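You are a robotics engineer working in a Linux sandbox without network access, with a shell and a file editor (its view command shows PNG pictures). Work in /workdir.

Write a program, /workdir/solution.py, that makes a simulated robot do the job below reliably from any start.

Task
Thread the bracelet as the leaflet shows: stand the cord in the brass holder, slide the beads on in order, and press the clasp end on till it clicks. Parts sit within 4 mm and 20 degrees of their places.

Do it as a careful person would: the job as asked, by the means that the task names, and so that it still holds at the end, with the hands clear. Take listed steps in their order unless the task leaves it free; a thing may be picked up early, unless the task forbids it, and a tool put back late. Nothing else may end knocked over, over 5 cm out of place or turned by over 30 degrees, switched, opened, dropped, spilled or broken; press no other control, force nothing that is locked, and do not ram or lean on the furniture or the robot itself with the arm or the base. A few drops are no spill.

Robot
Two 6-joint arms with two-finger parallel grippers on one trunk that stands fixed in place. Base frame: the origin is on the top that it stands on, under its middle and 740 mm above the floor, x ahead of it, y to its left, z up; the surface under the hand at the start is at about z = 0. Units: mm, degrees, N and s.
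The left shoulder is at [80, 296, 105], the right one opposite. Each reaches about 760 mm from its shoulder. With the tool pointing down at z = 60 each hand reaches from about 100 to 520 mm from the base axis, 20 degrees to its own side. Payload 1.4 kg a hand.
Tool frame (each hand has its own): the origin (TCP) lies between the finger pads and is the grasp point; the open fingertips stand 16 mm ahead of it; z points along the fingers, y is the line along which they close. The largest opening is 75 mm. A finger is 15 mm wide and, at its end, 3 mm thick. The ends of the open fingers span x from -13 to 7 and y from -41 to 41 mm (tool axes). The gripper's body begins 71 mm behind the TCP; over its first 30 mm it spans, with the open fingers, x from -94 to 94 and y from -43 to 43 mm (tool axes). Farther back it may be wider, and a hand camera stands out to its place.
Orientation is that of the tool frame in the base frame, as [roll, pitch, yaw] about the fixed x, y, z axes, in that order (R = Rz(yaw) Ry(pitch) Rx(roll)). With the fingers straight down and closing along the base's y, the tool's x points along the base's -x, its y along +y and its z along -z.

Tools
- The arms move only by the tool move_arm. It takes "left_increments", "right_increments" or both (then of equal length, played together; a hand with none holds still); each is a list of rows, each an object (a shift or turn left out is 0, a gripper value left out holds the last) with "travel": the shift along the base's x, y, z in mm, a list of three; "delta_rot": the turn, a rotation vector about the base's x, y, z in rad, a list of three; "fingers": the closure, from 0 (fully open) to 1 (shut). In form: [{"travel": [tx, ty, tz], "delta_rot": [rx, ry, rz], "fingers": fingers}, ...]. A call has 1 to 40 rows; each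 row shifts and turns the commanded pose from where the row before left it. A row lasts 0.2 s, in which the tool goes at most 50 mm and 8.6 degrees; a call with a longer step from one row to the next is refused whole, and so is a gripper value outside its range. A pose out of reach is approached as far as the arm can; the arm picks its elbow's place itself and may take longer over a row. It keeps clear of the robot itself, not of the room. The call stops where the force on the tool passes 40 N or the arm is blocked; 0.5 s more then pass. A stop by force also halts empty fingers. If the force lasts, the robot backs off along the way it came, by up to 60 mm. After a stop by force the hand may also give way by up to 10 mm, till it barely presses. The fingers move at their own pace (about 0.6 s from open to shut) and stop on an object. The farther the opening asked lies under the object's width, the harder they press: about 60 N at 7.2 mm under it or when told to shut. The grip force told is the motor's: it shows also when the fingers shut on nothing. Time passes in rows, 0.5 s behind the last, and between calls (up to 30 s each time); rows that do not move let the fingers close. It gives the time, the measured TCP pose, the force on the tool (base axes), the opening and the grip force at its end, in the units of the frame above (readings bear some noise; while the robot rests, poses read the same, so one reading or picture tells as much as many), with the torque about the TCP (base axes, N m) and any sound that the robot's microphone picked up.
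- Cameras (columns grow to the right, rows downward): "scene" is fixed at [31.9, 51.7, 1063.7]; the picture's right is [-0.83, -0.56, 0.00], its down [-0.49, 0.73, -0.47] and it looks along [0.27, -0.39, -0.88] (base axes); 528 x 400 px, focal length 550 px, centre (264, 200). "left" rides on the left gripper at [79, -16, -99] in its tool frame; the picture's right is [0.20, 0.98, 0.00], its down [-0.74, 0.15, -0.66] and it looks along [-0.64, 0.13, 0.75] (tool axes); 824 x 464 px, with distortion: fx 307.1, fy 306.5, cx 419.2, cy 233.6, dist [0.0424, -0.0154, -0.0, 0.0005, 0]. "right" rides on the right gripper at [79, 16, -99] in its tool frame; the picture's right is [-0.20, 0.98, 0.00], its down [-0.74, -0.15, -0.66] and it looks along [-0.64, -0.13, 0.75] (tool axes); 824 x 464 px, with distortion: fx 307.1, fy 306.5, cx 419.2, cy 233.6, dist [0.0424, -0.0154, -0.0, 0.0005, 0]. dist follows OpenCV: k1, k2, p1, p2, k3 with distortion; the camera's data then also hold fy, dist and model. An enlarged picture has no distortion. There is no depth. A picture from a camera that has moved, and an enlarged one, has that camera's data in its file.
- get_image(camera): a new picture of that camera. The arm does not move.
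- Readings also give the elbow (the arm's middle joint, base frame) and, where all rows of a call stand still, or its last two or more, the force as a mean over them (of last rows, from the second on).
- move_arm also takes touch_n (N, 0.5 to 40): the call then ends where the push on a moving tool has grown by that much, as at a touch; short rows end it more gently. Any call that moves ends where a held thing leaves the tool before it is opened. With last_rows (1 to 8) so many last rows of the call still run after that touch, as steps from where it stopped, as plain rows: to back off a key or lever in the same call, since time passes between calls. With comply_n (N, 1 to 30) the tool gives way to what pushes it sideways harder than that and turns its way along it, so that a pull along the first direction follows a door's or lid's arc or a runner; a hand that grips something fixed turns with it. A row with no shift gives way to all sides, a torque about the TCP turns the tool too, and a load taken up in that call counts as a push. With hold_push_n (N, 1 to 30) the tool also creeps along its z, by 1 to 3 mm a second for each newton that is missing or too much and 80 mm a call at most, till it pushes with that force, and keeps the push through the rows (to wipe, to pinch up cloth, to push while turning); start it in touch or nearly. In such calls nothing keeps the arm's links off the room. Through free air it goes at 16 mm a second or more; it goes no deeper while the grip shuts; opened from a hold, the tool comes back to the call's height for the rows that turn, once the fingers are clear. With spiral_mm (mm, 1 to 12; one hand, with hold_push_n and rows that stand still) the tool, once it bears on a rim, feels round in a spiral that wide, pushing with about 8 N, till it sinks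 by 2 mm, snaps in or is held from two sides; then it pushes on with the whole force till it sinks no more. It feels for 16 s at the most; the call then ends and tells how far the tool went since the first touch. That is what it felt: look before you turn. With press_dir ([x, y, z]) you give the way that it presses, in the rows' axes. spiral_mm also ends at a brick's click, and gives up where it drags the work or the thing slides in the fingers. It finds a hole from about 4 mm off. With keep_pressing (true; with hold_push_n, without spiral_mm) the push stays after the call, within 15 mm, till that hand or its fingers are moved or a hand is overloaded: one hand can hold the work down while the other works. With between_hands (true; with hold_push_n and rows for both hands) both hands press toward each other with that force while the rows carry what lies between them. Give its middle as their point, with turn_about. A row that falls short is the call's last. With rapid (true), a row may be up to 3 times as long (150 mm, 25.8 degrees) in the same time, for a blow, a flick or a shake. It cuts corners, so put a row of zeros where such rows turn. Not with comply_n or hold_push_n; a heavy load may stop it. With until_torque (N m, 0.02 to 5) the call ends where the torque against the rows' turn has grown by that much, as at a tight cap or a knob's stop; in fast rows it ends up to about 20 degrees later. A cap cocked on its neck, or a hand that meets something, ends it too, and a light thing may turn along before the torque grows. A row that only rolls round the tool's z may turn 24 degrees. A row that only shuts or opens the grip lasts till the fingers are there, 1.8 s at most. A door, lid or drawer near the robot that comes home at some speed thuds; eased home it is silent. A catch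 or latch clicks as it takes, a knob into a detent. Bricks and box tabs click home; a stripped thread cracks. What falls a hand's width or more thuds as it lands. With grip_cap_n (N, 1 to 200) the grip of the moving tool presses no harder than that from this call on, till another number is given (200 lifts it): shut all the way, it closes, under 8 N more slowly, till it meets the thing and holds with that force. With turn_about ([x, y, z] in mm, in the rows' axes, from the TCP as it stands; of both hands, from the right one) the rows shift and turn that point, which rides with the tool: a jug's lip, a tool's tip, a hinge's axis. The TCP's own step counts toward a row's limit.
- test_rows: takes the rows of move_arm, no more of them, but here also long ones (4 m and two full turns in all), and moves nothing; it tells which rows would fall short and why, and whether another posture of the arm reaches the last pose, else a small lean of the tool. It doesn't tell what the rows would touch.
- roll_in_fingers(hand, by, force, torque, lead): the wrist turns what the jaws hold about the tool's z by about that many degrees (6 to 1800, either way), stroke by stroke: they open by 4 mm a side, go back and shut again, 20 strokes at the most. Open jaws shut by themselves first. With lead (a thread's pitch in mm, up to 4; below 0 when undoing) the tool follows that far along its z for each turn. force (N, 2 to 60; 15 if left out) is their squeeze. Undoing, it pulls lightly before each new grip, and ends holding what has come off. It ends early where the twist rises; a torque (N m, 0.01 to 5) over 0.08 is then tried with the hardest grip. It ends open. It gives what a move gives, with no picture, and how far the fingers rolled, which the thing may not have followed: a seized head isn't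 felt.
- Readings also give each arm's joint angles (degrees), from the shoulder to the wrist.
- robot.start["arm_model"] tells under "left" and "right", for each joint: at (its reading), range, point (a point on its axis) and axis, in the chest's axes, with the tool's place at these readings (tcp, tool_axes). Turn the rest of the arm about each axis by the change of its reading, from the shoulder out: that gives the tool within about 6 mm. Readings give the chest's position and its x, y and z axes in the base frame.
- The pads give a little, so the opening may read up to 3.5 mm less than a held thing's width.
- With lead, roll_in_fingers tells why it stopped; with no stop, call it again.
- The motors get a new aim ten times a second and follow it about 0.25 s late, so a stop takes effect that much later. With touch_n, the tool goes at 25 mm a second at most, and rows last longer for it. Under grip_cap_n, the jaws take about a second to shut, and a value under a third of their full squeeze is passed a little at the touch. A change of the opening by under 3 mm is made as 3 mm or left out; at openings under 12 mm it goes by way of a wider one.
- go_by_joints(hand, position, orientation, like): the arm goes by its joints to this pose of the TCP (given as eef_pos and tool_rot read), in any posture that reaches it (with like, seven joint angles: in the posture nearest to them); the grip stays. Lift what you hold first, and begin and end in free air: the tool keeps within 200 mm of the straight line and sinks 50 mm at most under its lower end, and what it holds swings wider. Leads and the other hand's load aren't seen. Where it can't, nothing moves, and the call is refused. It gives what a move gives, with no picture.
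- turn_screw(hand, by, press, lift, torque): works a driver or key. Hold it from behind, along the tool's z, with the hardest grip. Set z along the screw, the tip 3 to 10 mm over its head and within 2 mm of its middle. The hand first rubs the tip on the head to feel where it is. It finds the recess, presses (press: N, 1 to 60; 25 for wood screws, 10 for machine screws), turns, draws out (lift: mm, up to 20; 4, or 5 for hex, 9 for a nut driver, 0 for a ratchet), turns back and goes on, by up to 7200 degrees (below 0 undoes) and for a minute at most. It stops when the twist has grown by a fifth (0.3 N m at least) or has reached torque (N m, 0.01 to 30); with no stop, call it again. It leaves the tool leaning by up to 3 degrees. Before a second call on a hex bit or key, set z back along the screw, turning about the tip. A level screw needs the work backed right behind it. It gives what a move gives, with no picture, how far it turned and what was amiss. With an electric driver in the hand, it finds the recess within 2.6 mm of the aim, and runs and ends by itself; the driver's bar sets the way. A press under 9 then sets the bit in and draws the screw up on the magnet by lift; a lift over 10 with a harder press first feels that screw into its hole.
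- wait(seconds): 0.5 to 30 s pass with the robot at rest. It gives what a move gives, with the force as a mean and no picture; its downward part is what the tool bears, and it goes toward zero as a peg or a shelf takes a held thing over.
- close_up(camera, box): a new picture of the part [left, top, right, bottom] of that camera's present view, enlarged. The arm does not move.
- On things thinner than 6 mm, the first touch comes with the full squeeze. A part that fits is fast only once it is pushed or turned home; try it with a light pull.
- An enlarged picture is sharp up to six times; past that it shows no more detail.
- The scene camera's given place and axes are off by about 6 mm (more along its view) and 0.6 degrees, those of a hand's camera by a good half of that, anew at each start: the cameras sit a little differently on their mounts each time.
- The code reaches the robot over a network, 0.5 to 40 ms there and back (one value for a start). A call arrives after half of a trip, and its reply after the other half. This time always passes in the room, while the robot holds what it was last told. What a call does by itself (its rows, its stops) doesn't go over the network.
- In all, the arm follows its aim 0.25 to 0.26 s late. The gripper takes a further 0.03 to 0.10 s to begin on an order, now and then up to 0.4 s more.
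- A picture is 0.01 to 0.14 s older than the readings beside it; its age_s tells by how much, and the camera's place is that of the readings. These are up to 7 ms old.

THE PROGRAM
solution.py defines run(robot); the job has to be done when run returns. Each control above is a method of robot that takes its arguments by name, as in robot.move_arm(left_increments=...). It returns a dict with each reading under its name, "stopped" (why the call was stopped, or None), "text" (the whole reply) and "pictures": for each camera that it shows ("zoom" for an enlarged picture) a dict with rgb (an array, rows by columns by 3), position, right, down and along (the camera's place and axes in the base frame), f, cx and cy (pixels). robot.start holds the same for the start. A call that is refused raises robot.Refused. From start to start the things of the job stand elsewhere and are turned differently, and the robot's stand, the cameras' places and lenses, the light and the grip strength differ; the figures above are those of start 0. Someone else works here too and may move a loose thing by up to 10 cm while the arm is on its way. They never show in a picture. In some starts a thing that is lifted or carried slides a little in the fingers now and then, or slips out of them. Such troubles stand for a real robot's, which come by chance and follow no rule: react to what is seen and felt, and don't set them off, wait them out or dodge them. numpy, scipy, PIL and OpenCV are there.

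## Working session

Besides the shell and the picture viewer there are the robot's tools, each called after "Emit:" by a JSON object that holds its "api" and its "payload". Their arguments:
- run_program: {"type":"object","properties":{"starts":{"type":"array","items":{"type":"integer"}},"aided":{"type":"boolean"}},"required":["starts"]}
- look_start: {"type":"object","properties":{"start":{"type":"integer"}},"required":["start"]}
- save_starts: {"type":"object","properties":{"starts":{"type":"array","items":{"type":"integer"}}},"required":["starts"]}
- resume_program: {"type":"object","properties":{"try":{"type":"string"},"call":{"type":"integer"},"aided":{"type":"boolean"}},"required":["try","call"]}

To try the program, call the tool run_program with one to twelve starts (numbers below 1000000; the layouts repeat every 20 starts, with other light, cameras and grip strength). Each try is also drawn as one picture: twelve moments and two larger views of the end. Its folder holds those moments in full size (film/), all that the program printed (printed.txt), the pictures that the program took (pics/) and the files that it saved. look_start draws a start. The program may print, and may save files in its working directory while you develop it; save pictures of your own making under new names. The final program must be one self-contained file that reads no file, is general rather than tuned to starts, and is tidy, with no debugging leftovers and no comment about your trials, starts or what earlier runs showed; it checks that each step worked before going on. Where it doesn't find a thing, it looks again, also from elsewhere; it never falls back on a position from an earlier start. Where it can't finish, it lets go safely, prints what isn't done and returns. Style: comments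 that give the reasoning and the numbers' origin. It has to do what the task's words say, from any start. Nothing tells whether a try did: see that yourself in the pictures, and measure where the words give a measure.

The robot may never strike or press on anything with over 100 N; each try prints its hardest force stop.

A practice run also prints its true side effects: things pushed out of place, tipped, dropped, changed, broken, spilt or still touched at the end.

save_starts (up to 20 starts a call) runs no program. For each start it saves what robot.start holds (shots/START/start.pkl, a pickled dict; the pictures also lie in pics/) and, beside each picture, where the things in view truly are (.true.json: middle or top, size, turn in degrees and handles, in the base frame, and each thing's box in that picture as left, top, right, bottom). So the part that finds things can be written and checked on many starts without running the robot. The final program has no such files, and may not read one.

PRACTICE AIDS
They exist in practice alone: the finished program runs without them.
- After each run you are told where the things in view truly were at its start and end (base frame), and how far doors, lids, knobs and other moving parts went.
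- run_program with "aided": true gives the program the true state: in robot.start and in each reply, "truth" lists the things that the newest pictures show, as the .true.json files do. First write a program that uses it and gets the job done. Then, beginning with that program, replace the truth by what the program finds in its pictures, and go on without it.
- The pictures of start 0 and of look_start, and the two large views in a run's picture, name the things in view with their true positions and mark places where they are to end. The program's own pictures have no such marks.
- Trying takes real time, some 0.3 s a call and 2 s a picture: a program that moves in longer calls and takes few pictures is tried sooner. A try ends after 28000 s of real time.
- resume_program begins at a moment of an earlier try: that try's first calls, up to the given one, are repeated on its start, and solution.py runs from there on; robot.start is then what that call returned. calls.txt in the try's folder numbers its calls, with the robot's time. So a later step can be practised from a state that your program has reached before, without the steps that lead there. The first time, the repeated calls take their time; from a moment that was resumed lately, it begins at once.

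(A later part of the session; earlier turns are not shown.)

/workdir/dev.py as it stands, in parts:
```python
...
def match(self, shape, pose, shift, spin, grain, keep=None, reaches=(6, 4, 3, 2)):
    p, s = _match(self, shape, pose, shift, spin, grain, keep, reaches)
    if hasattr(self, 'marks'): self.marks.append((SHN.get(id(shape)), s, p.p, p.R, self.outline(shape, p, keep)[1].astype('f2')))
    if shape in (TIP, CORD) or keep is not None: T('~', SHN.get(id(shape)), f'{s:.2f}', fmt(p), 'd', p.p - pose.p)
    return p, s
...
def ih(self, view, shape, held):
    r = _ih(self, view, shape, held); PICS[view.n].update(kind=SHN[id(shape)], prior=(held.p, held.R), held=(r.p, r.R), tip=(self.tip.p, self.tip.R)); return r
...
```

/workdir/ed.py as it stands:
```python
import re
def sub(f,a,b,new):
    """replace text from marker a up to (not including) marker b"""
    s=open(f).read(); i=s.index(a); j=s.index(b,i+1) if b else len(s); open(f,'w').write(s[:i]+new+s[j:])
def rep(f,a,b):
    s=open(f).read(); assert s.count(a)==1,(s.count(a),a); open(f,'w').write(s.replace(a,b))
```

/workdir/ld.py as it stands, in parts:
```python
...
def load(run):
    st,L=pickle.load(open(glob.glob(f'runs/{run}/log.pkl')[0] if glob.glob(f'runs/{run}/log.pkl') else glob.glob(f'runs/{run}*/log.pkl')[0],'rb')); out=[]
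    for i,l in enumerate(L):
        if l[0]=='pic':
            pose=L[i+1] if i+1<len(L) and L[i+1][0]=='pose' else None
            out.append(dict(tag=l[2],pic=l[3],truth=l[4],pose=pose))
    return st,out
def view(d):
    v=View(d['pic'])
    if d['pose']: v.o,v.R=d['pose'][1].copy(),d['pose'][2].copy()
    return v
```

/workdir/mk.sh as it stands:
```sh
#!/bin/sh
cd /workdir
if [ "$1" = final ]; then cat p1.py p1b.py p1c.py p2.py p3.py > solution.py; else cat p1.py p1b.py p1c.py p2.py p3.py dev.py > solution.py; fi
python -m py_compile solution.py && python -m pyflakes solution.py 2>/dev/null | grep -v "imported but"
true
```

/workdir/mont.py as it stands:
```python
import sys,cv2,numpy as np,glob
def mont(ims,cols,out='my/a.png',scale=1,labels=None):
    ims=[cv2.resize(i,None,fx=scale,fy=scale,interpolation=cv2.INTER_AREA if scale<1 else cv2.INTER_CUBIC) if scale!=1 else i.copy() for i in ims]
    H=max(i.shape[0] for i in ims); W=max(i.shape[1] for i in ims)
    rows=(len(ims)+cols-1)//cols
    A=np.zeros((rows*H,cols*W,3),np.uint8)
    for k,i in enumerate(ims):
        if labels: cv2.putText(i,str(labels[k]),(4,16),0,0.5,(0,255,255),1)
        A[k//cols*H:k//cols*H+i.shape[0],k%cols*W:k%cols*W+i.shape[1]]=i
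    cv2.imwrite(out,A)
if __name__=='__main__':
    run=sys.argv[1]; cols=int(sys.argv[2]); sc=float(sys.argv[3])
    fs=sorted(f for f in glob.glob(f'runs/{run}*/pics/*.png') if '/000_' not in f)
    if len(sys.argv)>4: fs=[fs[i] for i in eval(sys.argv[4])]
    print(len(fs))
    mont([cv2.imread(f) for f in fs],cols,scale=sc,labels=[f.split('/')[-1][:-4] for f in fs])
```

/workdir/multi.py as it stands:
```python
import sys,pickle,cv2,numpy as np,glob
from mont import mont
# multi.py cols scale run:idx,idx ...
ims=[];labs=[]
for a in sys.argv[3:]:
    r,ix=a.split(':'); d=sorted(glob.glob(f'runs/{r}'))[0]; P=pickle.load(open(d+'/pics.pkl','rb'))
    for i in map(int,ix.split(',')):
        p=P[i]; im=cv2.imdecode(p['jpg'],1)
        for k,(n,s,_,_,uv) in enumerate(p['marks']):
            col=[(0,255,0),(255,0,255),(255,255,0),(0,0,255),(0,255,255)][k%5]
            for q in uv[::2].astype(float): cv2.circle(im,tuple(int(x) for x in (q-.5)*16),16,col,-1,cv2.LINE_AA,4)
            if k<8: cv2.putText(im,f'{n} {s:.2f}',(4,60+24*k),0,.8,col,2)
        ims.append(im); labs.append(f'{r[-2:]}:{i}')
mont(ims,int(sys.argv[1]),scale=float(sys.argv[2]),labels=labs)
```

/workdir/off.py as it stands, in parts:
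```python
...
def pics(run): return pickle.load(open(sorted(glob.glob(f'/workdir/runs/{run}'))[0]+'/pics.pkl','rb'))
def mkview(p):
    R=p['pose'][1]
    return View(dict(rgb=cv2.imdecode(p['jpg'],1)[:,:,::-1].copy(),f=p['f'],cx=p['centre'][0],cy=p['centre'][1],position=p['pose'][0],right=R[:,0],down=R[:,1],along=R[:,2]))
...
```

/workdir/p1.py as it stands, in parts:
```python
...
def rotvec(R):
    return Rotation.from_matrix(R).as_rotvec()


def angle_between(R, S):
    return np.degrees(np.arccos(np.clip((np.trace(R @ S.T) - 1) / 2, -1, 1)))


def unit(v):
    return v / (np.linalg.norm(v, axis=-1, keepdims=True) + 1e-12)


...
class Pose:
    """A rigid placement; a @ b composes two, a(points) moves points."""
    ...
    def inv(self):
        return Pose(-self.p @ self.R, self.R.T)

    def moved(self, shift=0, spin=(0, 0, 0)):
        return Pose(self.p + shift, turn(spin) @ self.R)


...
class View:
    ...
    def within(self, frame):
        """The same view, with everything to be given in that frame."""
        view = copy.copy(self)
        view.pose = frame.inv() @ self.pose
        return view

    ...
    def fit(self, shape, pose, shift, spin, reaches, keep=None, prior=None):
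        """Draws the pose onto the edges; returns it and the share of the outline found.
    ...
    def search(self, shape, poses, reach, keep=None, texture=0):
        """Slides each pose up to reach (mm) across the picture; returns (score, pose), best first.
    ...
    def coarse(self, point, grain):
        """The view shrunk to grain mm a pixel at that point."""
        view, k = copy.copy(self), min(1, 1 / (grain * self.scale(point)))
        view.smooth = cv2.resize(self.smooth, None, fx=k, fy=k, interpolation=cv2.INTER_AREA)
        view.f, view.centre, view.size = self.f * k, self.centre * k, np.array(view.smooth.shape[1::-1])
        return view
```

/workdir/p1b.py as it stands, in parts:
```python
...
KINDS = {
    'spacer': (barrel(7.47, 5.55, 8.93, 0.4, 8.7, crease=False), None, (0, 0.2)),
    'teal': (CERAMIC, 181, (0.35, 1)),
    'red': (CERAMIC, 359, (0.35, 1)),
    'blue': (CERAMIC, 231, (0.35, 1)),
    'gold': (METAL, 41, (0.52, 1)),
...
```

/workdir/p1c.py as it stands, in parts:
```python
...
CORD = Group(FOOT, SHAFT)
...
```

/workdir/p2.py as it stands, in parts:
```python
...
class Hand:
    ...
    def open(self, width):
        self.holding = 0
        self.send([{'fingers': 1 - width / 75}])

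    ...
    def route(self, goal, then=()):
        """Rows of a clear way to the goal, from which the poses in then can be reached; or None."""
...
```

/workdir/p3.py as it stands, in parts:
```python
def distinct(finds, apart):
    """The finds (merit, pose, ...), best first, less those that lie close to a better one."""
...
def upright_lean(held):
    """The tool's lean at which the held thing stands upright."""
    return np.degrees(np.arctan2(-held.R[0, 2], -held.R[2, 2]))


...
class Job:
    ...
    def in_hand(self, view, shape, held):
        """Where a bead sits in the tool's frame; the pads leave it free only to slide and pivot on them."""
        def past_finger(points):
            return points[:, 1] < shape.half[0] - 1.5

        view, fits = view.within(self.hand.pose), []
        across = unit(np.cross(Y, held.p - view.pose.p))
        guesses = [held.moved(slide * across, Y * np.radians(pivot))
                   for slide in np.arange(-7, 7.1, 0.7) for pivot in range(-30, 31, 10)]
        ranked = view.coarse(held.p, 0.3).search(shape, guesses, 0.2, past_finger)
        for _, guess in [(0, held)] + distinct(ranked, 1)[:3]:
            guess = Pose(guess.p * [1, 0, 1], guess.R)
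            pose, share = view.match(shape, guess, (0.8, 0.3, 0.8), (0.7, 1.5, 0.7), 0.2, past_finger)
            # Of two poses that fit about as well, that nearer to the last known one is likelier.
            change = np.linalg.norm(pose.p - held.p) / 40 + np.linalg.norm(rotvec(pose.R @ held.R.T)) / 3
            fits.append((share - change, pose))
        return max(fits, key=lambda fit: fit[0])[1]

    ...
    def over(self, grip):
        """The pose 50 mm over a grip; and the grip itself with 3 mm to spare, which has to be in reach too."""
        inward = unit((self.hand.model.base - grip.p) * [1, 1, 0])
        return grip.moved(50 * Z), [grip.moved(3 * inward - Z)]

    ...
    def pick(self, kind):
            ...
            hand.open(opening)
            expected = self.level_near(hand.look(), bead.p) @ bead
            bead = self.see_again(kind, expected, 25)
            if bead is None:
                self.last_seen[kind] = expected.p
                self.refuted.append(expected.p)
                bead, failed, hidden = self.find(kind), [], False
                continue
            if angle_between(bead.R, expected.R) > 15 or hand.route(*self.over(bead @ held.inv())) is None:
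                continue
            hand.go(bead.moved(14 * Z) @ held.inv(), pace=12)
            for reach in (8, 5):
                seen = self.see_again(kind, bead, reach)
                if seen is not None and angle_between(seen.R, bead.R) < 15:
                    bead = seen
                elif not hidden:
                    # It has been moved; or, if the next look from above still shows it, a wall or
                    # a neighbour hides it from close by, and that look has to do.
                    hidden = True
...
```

View /workdir/runs/032_start65/film.png

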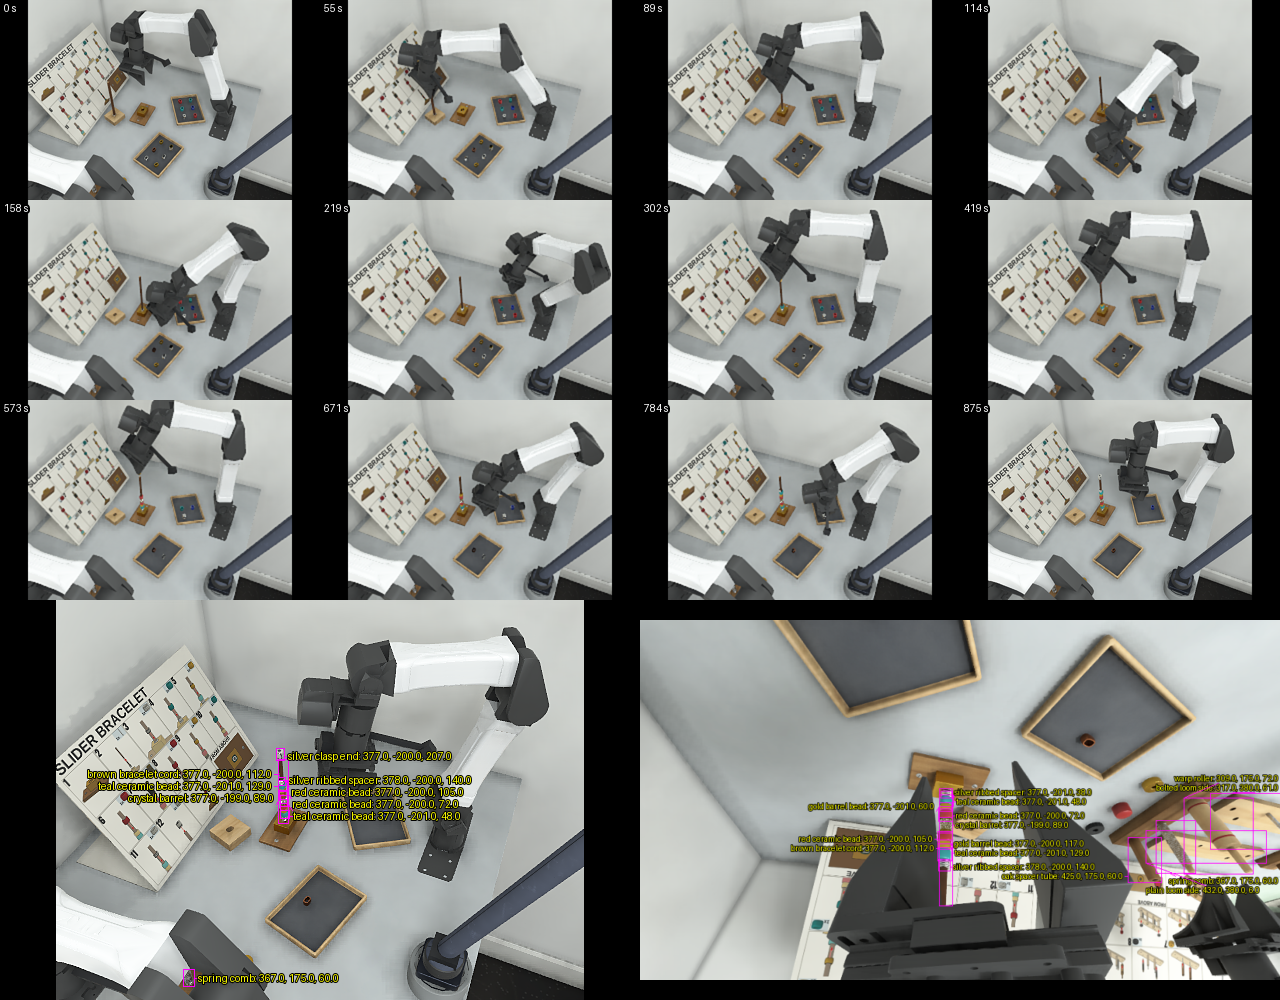

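```bash
cd /workdir; sed 's/^ *//; s/  */ /g; s/\[ /[/g; s/ \]/]/g' runs/032_start72/trace.txt | sed -n '150,186p' | grep -Ev '^\.|^~|^go|^travel' | cut -c1-120; python multi.py 4 0.45 '032_start72:21,22,23,24,25,26,27,28'
```

```text
stack 34
is_on(spacer) = True
thread(teal)
pick(teal)
find(teal)
= <[291.8 -203. 10.5] y76 t0.0>
level_on(v25,TRAY,<[268.6 -204.7 -0.] y-85 t0.0>,45) = <[268.5 -206. 0.] y-84 t0.0>
see_again(teal,<[291.7 -203.9 10.5] y77 t0.0>,25) = <[267.1 -221.2 11.5] y74 t0.0>
see_again(teal,<[267.1 -221.2 11.5] y74 t0.0>,8) = <[266.4 -220.8 10.7] y74 t0.0>
creep [-1.4 -0.5 -16.] -> [-0.4 -0. 0.2] in 8 
see_again(teal,<[266.4 -220.8 10.7] y74 t0.0>,5) = None
level_on(v29,TRAY,<[268.5 -206. 0.] y-84 t0.0>,45) = <[267.6 -203.9 -0.] y-85 t0.0>
see_again(teal,<[265.4 -218.7 10.7] y74 t0.0>,25) = <[265.9 -219.9 11.2] y73 t0.0>
see_again(teal,<[265.9 -219.9 11.2] y73 t0.0>,8) = <[266. -219.5 10.9] y74 t0.0>
creep [-0.1 -2.2 -16.3] -> [0.6 0.3 1.3] in 9 
see_again(teal,<[266. -219.5 10.9] y74 t0.0>,5) = None
creep [1.3 0.2 1.1] -> [0.4 0.7 1.3] in 1 
= <[1.9 0. 11.7] y-90 t28.2>
onto_cord(teal,<[1.9 0. 11.7] y-90 t28.2>)
```

View /workdir/my/a.png

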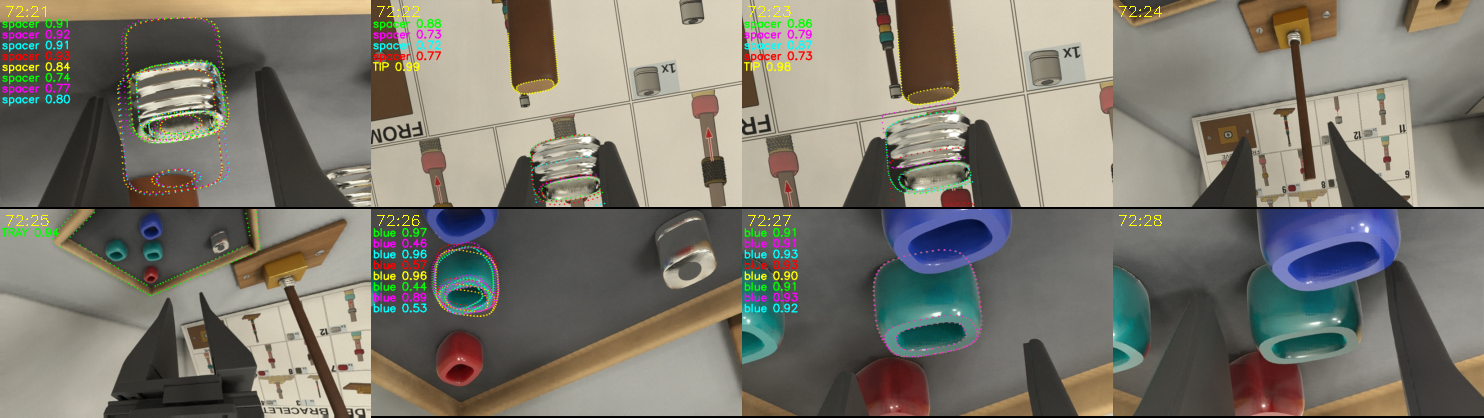

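```bash
cd /workdir && python - <<'E'
from ed import *
rep('p3.py',"""            if angle_between(bead.R, expected.R) > 15 or hand.route(*self.over(bead @ held.inv())) is None:
                continue
""","""            moved = angle_between(bead.R, expected.R) > 15 or np.linalg.norm(bead.p - expected.p) > 12
            if moved or hand.route(*self.over(bead @ held.inv())) is None:
                continue
""")
E
cat > slides.py <<'E'
import sys,re,glob,numpy as np
num=r'\[\s*(-?[\d.]+)\s+(-?[\d.]+)\s+(-?[\d.]+)\s*\] y(-?\d+) t([\d.]+)'
big=0;n=0;D=[]
for g in sys.argv[1:]:
  for d in sorted(glob.glob('runs/'+g)):
    out=[]
    try: L=open(d+'/trace.txt').read().split('\n')
    except: continue
    for l in L:
        m=re.search(r'in_hand\(v(\d+),(\w+),<'+num+r'>\) = <'+num,l)
        if m:
            a=np.array(m.groups()[2:7],float); b=np.array(m.groups()[7:],float); n+=1
            if np.linalg.norm(a[:3]-b[:3])>2.5 or abs(a[4]-b[4])>6: out.append(f'{m[2]}@{m[1]} {(b-a)[[0,2,4]].round(1)}')
        m=re.search(r'see_again\(\w+,<'+num+r'>,25\) = <'+num,l)
        if m: v=np.array(m.groups(),float); D.append(np.linalg.norm(v[:3]-v[5:8]))
        m=re.search(r'~ CORD ([\d.]+) <'+num+r'> d (.*)',l)
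    if out: print(d[5:],*out[:6])
print(n, np.percentile(D,[50,90,97]).round(1), sum(x>12 for x in D), len(D))
E
python slides.py '018*' '021*' '027*' '029*' '032*' | cut -c1-200
```

```text
018_start32 spacer@141 [ -1.8  -0.7 -10.8] clasp@182 [-2.2 -1.8 -1.3] clasp@183 [  1.1   0.5 -10.1]
021_start21 spacer@100 [-1.1  0.3 -7.6]
021_start32 spacer@32 [-3.  -2.2  1.8] spacer@33 [-2.3 -2.6 30.9]
027_start26 blue@36 [-0.1  0.  -7.5]
027_start34 blue@60 [ 1.  -2.4 -5.8]
027_start55 spacer@21 [ 5.4  4.5 31. ]
029_start26 crystal@58 [ 1.6  1.9 -0.3]
032_start65 spacer@21 [-2.2  0.7 -6.9]
715 [ 2.8  9.9 18.5] 26 368
```

```bash
cd /workdir && python multi.py 4 0.45 '021_start32:31,32,33,34' '027_start55:20,21,22,23' '018_start32:141,142,182,183'; sed 's/^ *//; s/  */ /g; s/\[ /[/g; s/ \]/]/g' runs/027_start55/trace.txt | grep -E 'in_hand\(v2[1-6]|AIM|set_down' | head -8 | cut -c1-140
```

```text
in_hand(v21,spacer,<[4.4 -0. 14.1] y-90 t28.8>) = <[9.8 0. 18.6] y-90 t59.8>
set_down(spacer,<[9.8 0. 18.6] y-90 t59.8>)
AIM -1.0 got -0.6 hit
AIM -0.8 got -0.7 hit
AIM -0.8 got -1.3 hit
AIM -1.0 got -1.4 hit
AIM -1.2 got -1.1 hit
set_down(red,<[1.6 0. 12.3] y-180 t28.3>)
```

View /workdir/my/a.png

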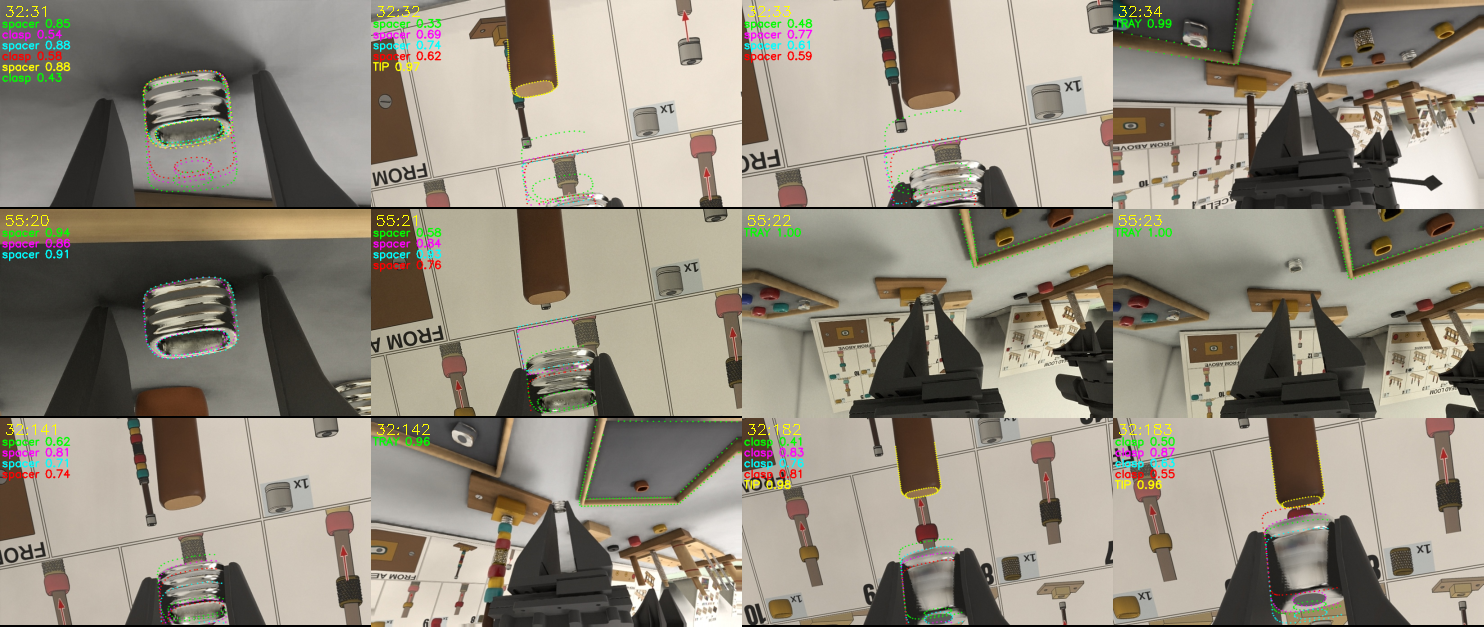

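```bash
cd /workdir && cat > t45.py <<'E'
from off import *
import sys,multiprocessing as mp
def fits_of(p):
    shape=KINDS[p['kind']][0]; held=Pose(*p['prior']); view=mkview(p).within(Pose(*p['hand']))
    def past_finger(points): return points[:, 1] < shape.half[0] - 1.5
    across = unit(np.cross(Y, held.p - view.pose.p))
    guesses = [held.moved(slide * across, Y * np.radians(pivot)) for slide in np.arange(-7, 7.1, 0.7) for pivot in range(-30, 31, 10)]
    out=[]
    for tex in (0,0.7):
        c=view.coarse(held.p,0.3); ranked = c.search(shape, guesses, 0.2, past_finger,texture=tex); fits=[]
        for _, guess in [(0, held)] + distinct(ranked, 1)[:3]:
            guess = Pose(guess.p * [1, 0, 1], guess.R)
            pose, share = view.match(shape, guess, (0.8, 0.3, 0.8), (0.7, 1.5, 0.7), 0.2, past_finger)
            change = np.linalg.norm(pose.p - held.p) / 40 + np.linalg.norm(rotvec(pose.R @ held.R.T)) / 3
            sc=[s for s,_ in c.search(shape,[pose],0,past_finger,texture=.7)] or [0]
            fits.append((share,sc[0],change,pose.p[0],pose.p[2],upright_lean(pose)))
        out.append(np.array(fits))
    return out
def job(d):
    try: P=pickle.load(open(d+'/pics.pkl','rb'))
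    except: return []
    return [(d[5:8]+d[13:],i,p['kind'],fits_of(p)) for i,p in enumerate(P) if p.get('kind') in ('spacer','clasp','crystal') and 'prior' in p]
ds=[d for g in ('018*','021*','027*','029*','032*') for d in sorted(glob.glob('runs/'+g))]
with mp.Pool(2) as pool: R=sum(pool.map(job,ds),[])
pickle.dump(R,open('my/ih.pkl','wb')); print(len(R))
E
time python t45.py; cat > t46.py <<'E'
import pickle,numpy as np
np.set_printoptions(precision=2,suppress=True,linewidth=200)
R=pickle.load(open('my/ih.pkl','rb'))
m0=[];m1=[]
for d,i,k,(A,B) in R:
    a=A[:,0]-A[:,2]; b=0.5*B[:,0]+B[:,1]-B[:,2]
    x,y=A[a.argmax()],B[b.argmax()]
    def margin(F,m):
        w=F[m.argmax()]; far=(np.hypot(*(F[:,3:5]-w[3:5]).T)>2)|(abs(F[:,5]-w[5])>12)
        return m.max()-m[far].max() if far.any() else 1
    m0.append(margin(A,a)); m1.append(margin(B,b))
    if np.hypot(*(x[3:5]-y[3:5]))>0.8 or abs(x[5]-y[5])>5: print(d,i,k,'old',x,'new',y)
print(np.percentile(m0,[1,3,10,50]),np.percentile(m1,[1,3,10,50]))
E
python t46.py
```

```text
304
018t32 182 clasp old [ 0.83  0.81  0.08 -1.06 11.42 36.36] new [ 0.76  0.94  0.1   0.18 11.91 26.9 ]
027t26 21 spacer old [ 0.96  0.89  0.27 -1.8  13.04 47.25] new [ 0.7   0.92  0.04  4.19 16.91 25.85]
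027t55 21 spacer old [ 0.93  0.67  0.36 10.01 18.28 60.06] new [ 0.95  1.1   0.06  2.77 14.5  26.51]
029t56 22 spacer old [ 0.85  0.97  0.03  2.02 16.03 35.34] new [ 0.84  1.03  0.07  1.96 15.33 45.67]
029t56 87 spacer old [ 0.79  1.03  0.02  3.7  13.72 37.39] new [ 0.8   1.07  0.05  3.17 14.64 35.12]
029t56 90 spacer old [ 0.92  0.81  0.12  1.13 12.11 44.92] new [ 0.81  1.09  0.01  3.35 14.21 37.33]
032t61 87 spacer old [ 0.97  1.05  0.02  3.02 13.56 28.56] new [ 0.99  1.11  0.05  2.13 14.83 25.29]
032t67 79 spacer old [ 0.87  1.04  0.02  4.21 14.01 27.86] new [ 0.88  1.09  0.05  3.68 14.86 24.69]
032t75 55 crystal old [ 0.77  0.73  0.19 -1.87  6.78 27.91] new [ 0.64  1.21  0.07  1.86 10.18 26.98]
032t75 88 spacer old [ 0.92  1.02  0.02  3.78 13.89 28.4 ] new [ 0.95  1.08  0.06  3.06 14.94 24.96]
[0.03 0.09 0.17 0.35] [0.12 0.18 0.23 0.43]
real	1m22.497s
user	2m34.016s
sys	0m0.639s
```

```bash
cd /workdir && sed 's/^ *//; s/  */ /g; s/\[ /[/g; s/ \]/]/g' runs/029_start56/trace.txt | grep -E 'in_hand|AIM|set_down|^# silver ribbed|see_tip' | head -36 | grep -v see_tip | cut -c1-140; python - <<'E'
import pickle,numpy as np
np.set_printoptions(precision=2,suppress=True,linewidth=200)
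R=pickle.load(open('/workdir/my/ih.pkl','rb'))
for d,i,k,(A,B) in R:
    if d=='029t56' and i in(22,87): print(i); print(B)
E
python multi.py 4 0.45 '029_start56:21,22,23,24,25,26,27,28'
```

```text
# silver ribbed spacer [230.0, 124.0, 9.0] -64.0 0
# silver ribbed spacer [199.0, 69.0, 9.0] -56.0 0
# silver ribbed spacer [231.0, 124.0, 9.0] -64.0 0
# silver ribbed spacer [273.0, -93.0, 225.0] -87.0 2
in_hand(v21,spacer,<[3.9 0. 14.7] y-90 t36.9>) = <[2.6 0. 15.3] y-90 t35.9>
# silver ribbed spacer [275.0, -101.0, 220.0] -87.0 1
in_hand(v22,spacer,<[2.6 0. 15.3] y-90 t35.9>) = <[2. -0.2 16.] y-91 t35.4>
AIM -1.0 got -0.8 MISS
# silver ribbed spacer [273.0, -99.0, 228.0] -86.0 3
in_hand(v23,spacer,<[2. -0.2 16.] y-91 t35.4>) = <[1.9 -0.2 16.3] y-91 t35.6>
# silver ribbed spacer [272.0, -102.0, 222.0] -86.0 3
in_hand(v24,spacer,<[1.9 -0.2 16.3] y-91 t35.6>) = <[1.8 -0.2 16.4] y-91 t35.4>
AIM -2.4 got -2.5 MISS
# silver ribbed spacer [273.0, -99.0, 230.0] -87.0 3
in_hand(v25,spacer,<[1.8 -0.2 16.4] y-91 t35.4>) = <[1.7 -0.3 16.6] y-91 t36.2>
# silver ribbed spacer [275.0, -100.0, 222.0] -87.0 4
in_hand(v26,spacer,<[1.7 -0.3 16.6] y-91 t36.2>) = <[1.8 -0.3 16.4] y-90 t35.4>
AIM 0.8 got 0.7 MISS
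# silver ribbed spacer [274.0, -101.0, 230.0] -86.0 3
in_hand(v27,spacer,<[1.8 -0.3 16.4] y-90 t35.4>) = <[1.8 -0.2 16.3] y-90 t35.1>
# silver ribbed spacer [272.0, -100.0, 221.0] -86.0 3
in_hand(v28,spacer,<[1.8 -0.2 16.3] y-90 t35.1>) = <[1.8 -0.2 16.3] y-90 t35.2>
AIM -1.8 got -2.0 MISS
# silver ribbed spacer [274.0, -98.0, 228.0] -86.0 3
in_hand(v29,spacer,<[1.8 -0.2 16.3] y-90 t35.2>) = <[1.8 -0.2 16.2] y-90 t34.7>
# silver ribbed spacer [275.0, -100.0, 221.0] -86.0 3
22
[[ 0.85  0.97  0.03  2.02 16.03 35.34]
 [ 0.84  1.03  0.07  1.96 15.33 45.67]
 [ 0.76  0.9   0.13  3.31 15.86 53.49]
 [ 0.54  0.77  0.15 -0.55 12.99 44.61]]
87
[[ 0.8   1.07  0.05  3.17 14.64 35.12]
 [ 0.79  1.03  0.02  3.7  13.72 37.39]
 [ 0.76  0.99  0.2  -0.48 11.43 26.61]
 [ 0.75  1.01  0.14  2.7  13.7  20.92]]
```

View /workdir/my/a.png

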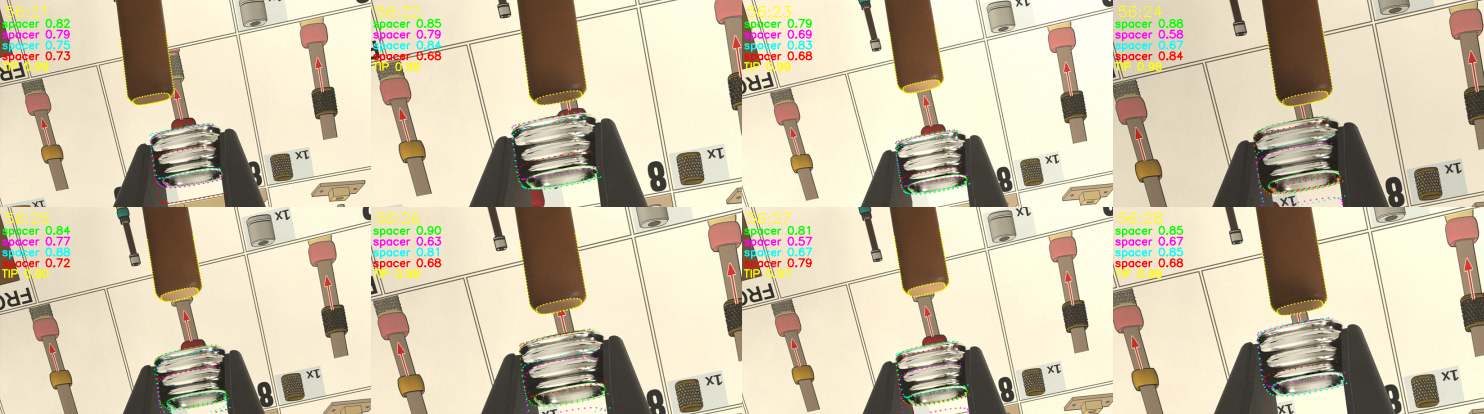

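```bash
cd /workdir && sed -i 's/b=0.5\*B\[:,0\]+B\[:,1\]-B\[:,2\]/b=0.5*B[:,0]+0.5*B[:,1]-B[:,2]/' t46.py && python t46.py && python - <<'E'
from ed import *
s=open('p3.py').read()
a=s.index("        ranked = view.coarse(held.p, 0.3).search(shape, guesses, 0.2, past_finger)"); b=s.index("        return max(fits, key=lambda fit: fit[0])[1]")
new='''        # The leaflet's printed lines may pass for an outline, but there is only blank paper inside them.
        coarse = view.coarse(held.p, 0.3)
        for _, guess in [(0, held)] + distinct(coarse.search(shape, guesses, 0.2, past_finger, texture=0.7), 1)[:3]:
            guess = Pose(guess.p * [1, 0, 1], guess.R)
            pose, share = view.match(shape, guess, (0.8, 0.3, 0.8), (0.7, 1.5, 0.7), 0.2, past_finger)
            score = sum(score for score, _ in coarse.search(shape, [pose], 0, past_finger, texture=0.7))
            # Of two poses that fit about as well, that nearer to the last known one is likelier.
            change = np.linalg.norm(pose.p - held.p) / 40 + angle_between(pose.R, held.R) / 170
            fits.append(((share + score) / 2 - change, pose))
'''
open('p3.py','w').write(s[:a]+new+s[b:])
E
./mk.sh; grep -n "def in_hand" -A24 p3.py
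```

```text
018t32 182 clasp old [ 0.83  0.81  0.08 -1.06 11.42 36.36] new [ 0.76  0.94  0.1   0.18 11.91 26.9 ]
027t26 21 spacer old [ 0.96  0.89  0.27 -1.8  13.04 47.25] new [ 0.7   0.92  0.04  4.19 16.91 25.85]
027t34 103 spacer old [ 0.93  1.03  0.04  3.3  14.18 24.74] new [ 0.93  0.98  0.02  4.01 13.04 28.13]
027t55 21 spacer old [ 0.93  0.67  0.36 10.01 18.28 60.06] new [ 0.95  1.1   0.06  2.77 14.5  26.51]
029t42 21 spacer old [ 0.92  0.98  0.07  3.82 15.16 26.15] new [ 0.92  0.93  0.04  4.41 14.26 28.68]
029t56 90 spacer old [ 0.92  0.81  0.12  1.13 12.11 44.92] new [ 0.81  1.09  0.01  3.35 14.21 37.33]
032t61 87 spacer old [ 0.97  1.05  0.02  3.02 13.56 28.56] new [ 0.99  1.11  0.05  2.13 14.83 25.29]
032t67 79 spacer old [ 0.87  1.04  0.02  4.21 14.01 27.86] new [ 0.88  1.09  0.05  3.68 14.86 24.69]
032t75 55 crystal old [ 0.77  0.73  0.19 -1.87  6.78 27.91] new [ 0.64  1.21  0.07  1.86 10.18 26.98]
032t75 88 spacer old [ 0.92  1.02  0.02  3.78 13.89 28.4 ] new [ 0.95  1.08  0.06  3.06 14.94 24.96]
[0.03 0.09 0.17 0.35] [0.12 0.15 0.2  0.33]
348:    def in_hand(self, view, shape, held):
349-        """Where a bead sits in the tool's frame; the pads leave it free only to slide and pivot on them."""
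350-        def past_finger(points):
351-            return points[:, 1] < shape.half[0] - 1.5
352-
353-        view, fits = view.within(self.hand.pose), []
354-        across = unit(np.cross(Y, held.p - view.pose.p))
355-        guesses = [held.moved(slide * across, Y * np.radians(pivot))
356-                   for slide in np.arange(-7, 7.1, 0.7) for pivot in range(-30, 31, 10)]
357-        # The leaflet's printed lines may pass for an outline, but there is only blank paper inside them.
358-        coarse = view.coarse(held.p, 0.3)
359-        for _, guess in [(0, held)] + distinct(coarse.search(shape, guesses, 0.2, past_finger, texture=0.7), 1)[:3]:
360-            guess = Pose(guess.p * [1, 0, 1], guess.R)
361-            pose, share = view.match(shape, guess, (0.8, 0.3, 0.8), (0.7, 1.5, 0.7), 0.2, past_finger)
362-            score = sum(score for score, _ in coarse.search(shape, [pose], 0, past_finger, texture=0.7))
363-            # Of two poses that fit about as well, that nearer to the last known one is likelier.
364-            change = np.linalg.norm(pose.p - held.p) / 40 + angle_between(pose.R, held.R) / 170
365-            fits.append(((share + score) / 2 - change, pose))
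366-        return max(fits, key=lambda fit: fit[0])[1]
367-
368-    # The cord
369-
370-    def cord_lean(self):
371-        """As upright as the wrist allows on the whole way, for the camera to keep the foot in view."""
372-        for lean in range(15, 46, 2):
```

```bash
cd /workdir && cat > press.py <<'E'
import sys,re,glob
for g in sys.argv[1:]:
  out=[]
  for d in sorted(glob.glob('runs/'+g)):
    L=open(d+'/trace.txt').read().split('\n'); o=d[14:]+':'
    for i,l in enumerate(L):
        if re.match(r'\s*press\(',l):
            rounds=1;F=0
            for m in L[i+1:]:
                if re.match(r'\s*= (True|False)',m): break
                if re.match(r'\s*creep',m): rounds+=1
                f=re.search(r'F \[(\S+), (\S+), (\S+)\]',m)
                if f: F=max(F,float(f[3]))
            o+=f' {F:.0f}N'+('' if rounds==1 else f'x{rounds}')
    out.append(o)
  print(g,' | '.join(out))
E
python press.py '021*' '027*' '029*' '032*'; awk 'length>120' p1.py p1b.py p1c.py p2.py p3.py | wc -l; awk 'length>116' p1.py p1b.py p1c.py p2.py p3.py | cut -c1-60
```

```text
021* 21: 11N 18N | 32: 19N 22N | 36: 15N 12N | 39: 16N 15N
027* 26: 11N | 29: 9N 10N | 34: 15N 20N | 40: 17N 17N | 41: 15N 15N | 44: 18N 14N | 55: 14N 17N | 59: 12N 23N
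029* 26: 12N 16N | 34: 18N 20N | 42: 14N 13N | 50: 11N 17N | 56: 14N 16N | 63: 14N 13N
032* 60: 12N 16N | 61: 13N 13N | 65: 9N 10N | 67: 18N 16N | 68: 19N 13N | 72: 10N 14N | 75: 8N 9N | 77: 13N 11N
2
            first, last = (self.model.solve(self.as_read(sel
    return [(x, side * (opening / 2 + out), z) for x in (-5,
        lookouts = (hand.lookout(azimuth, *stand) for stand 
            yield from [self.holder((right, behind, 0)) for 
                block = self.level_on(hand.look(self.block.p
            grips = sorted(self.grips(kind, bead), key=lambd
        places = [self.holder((right, behind, 0)) for right 
```

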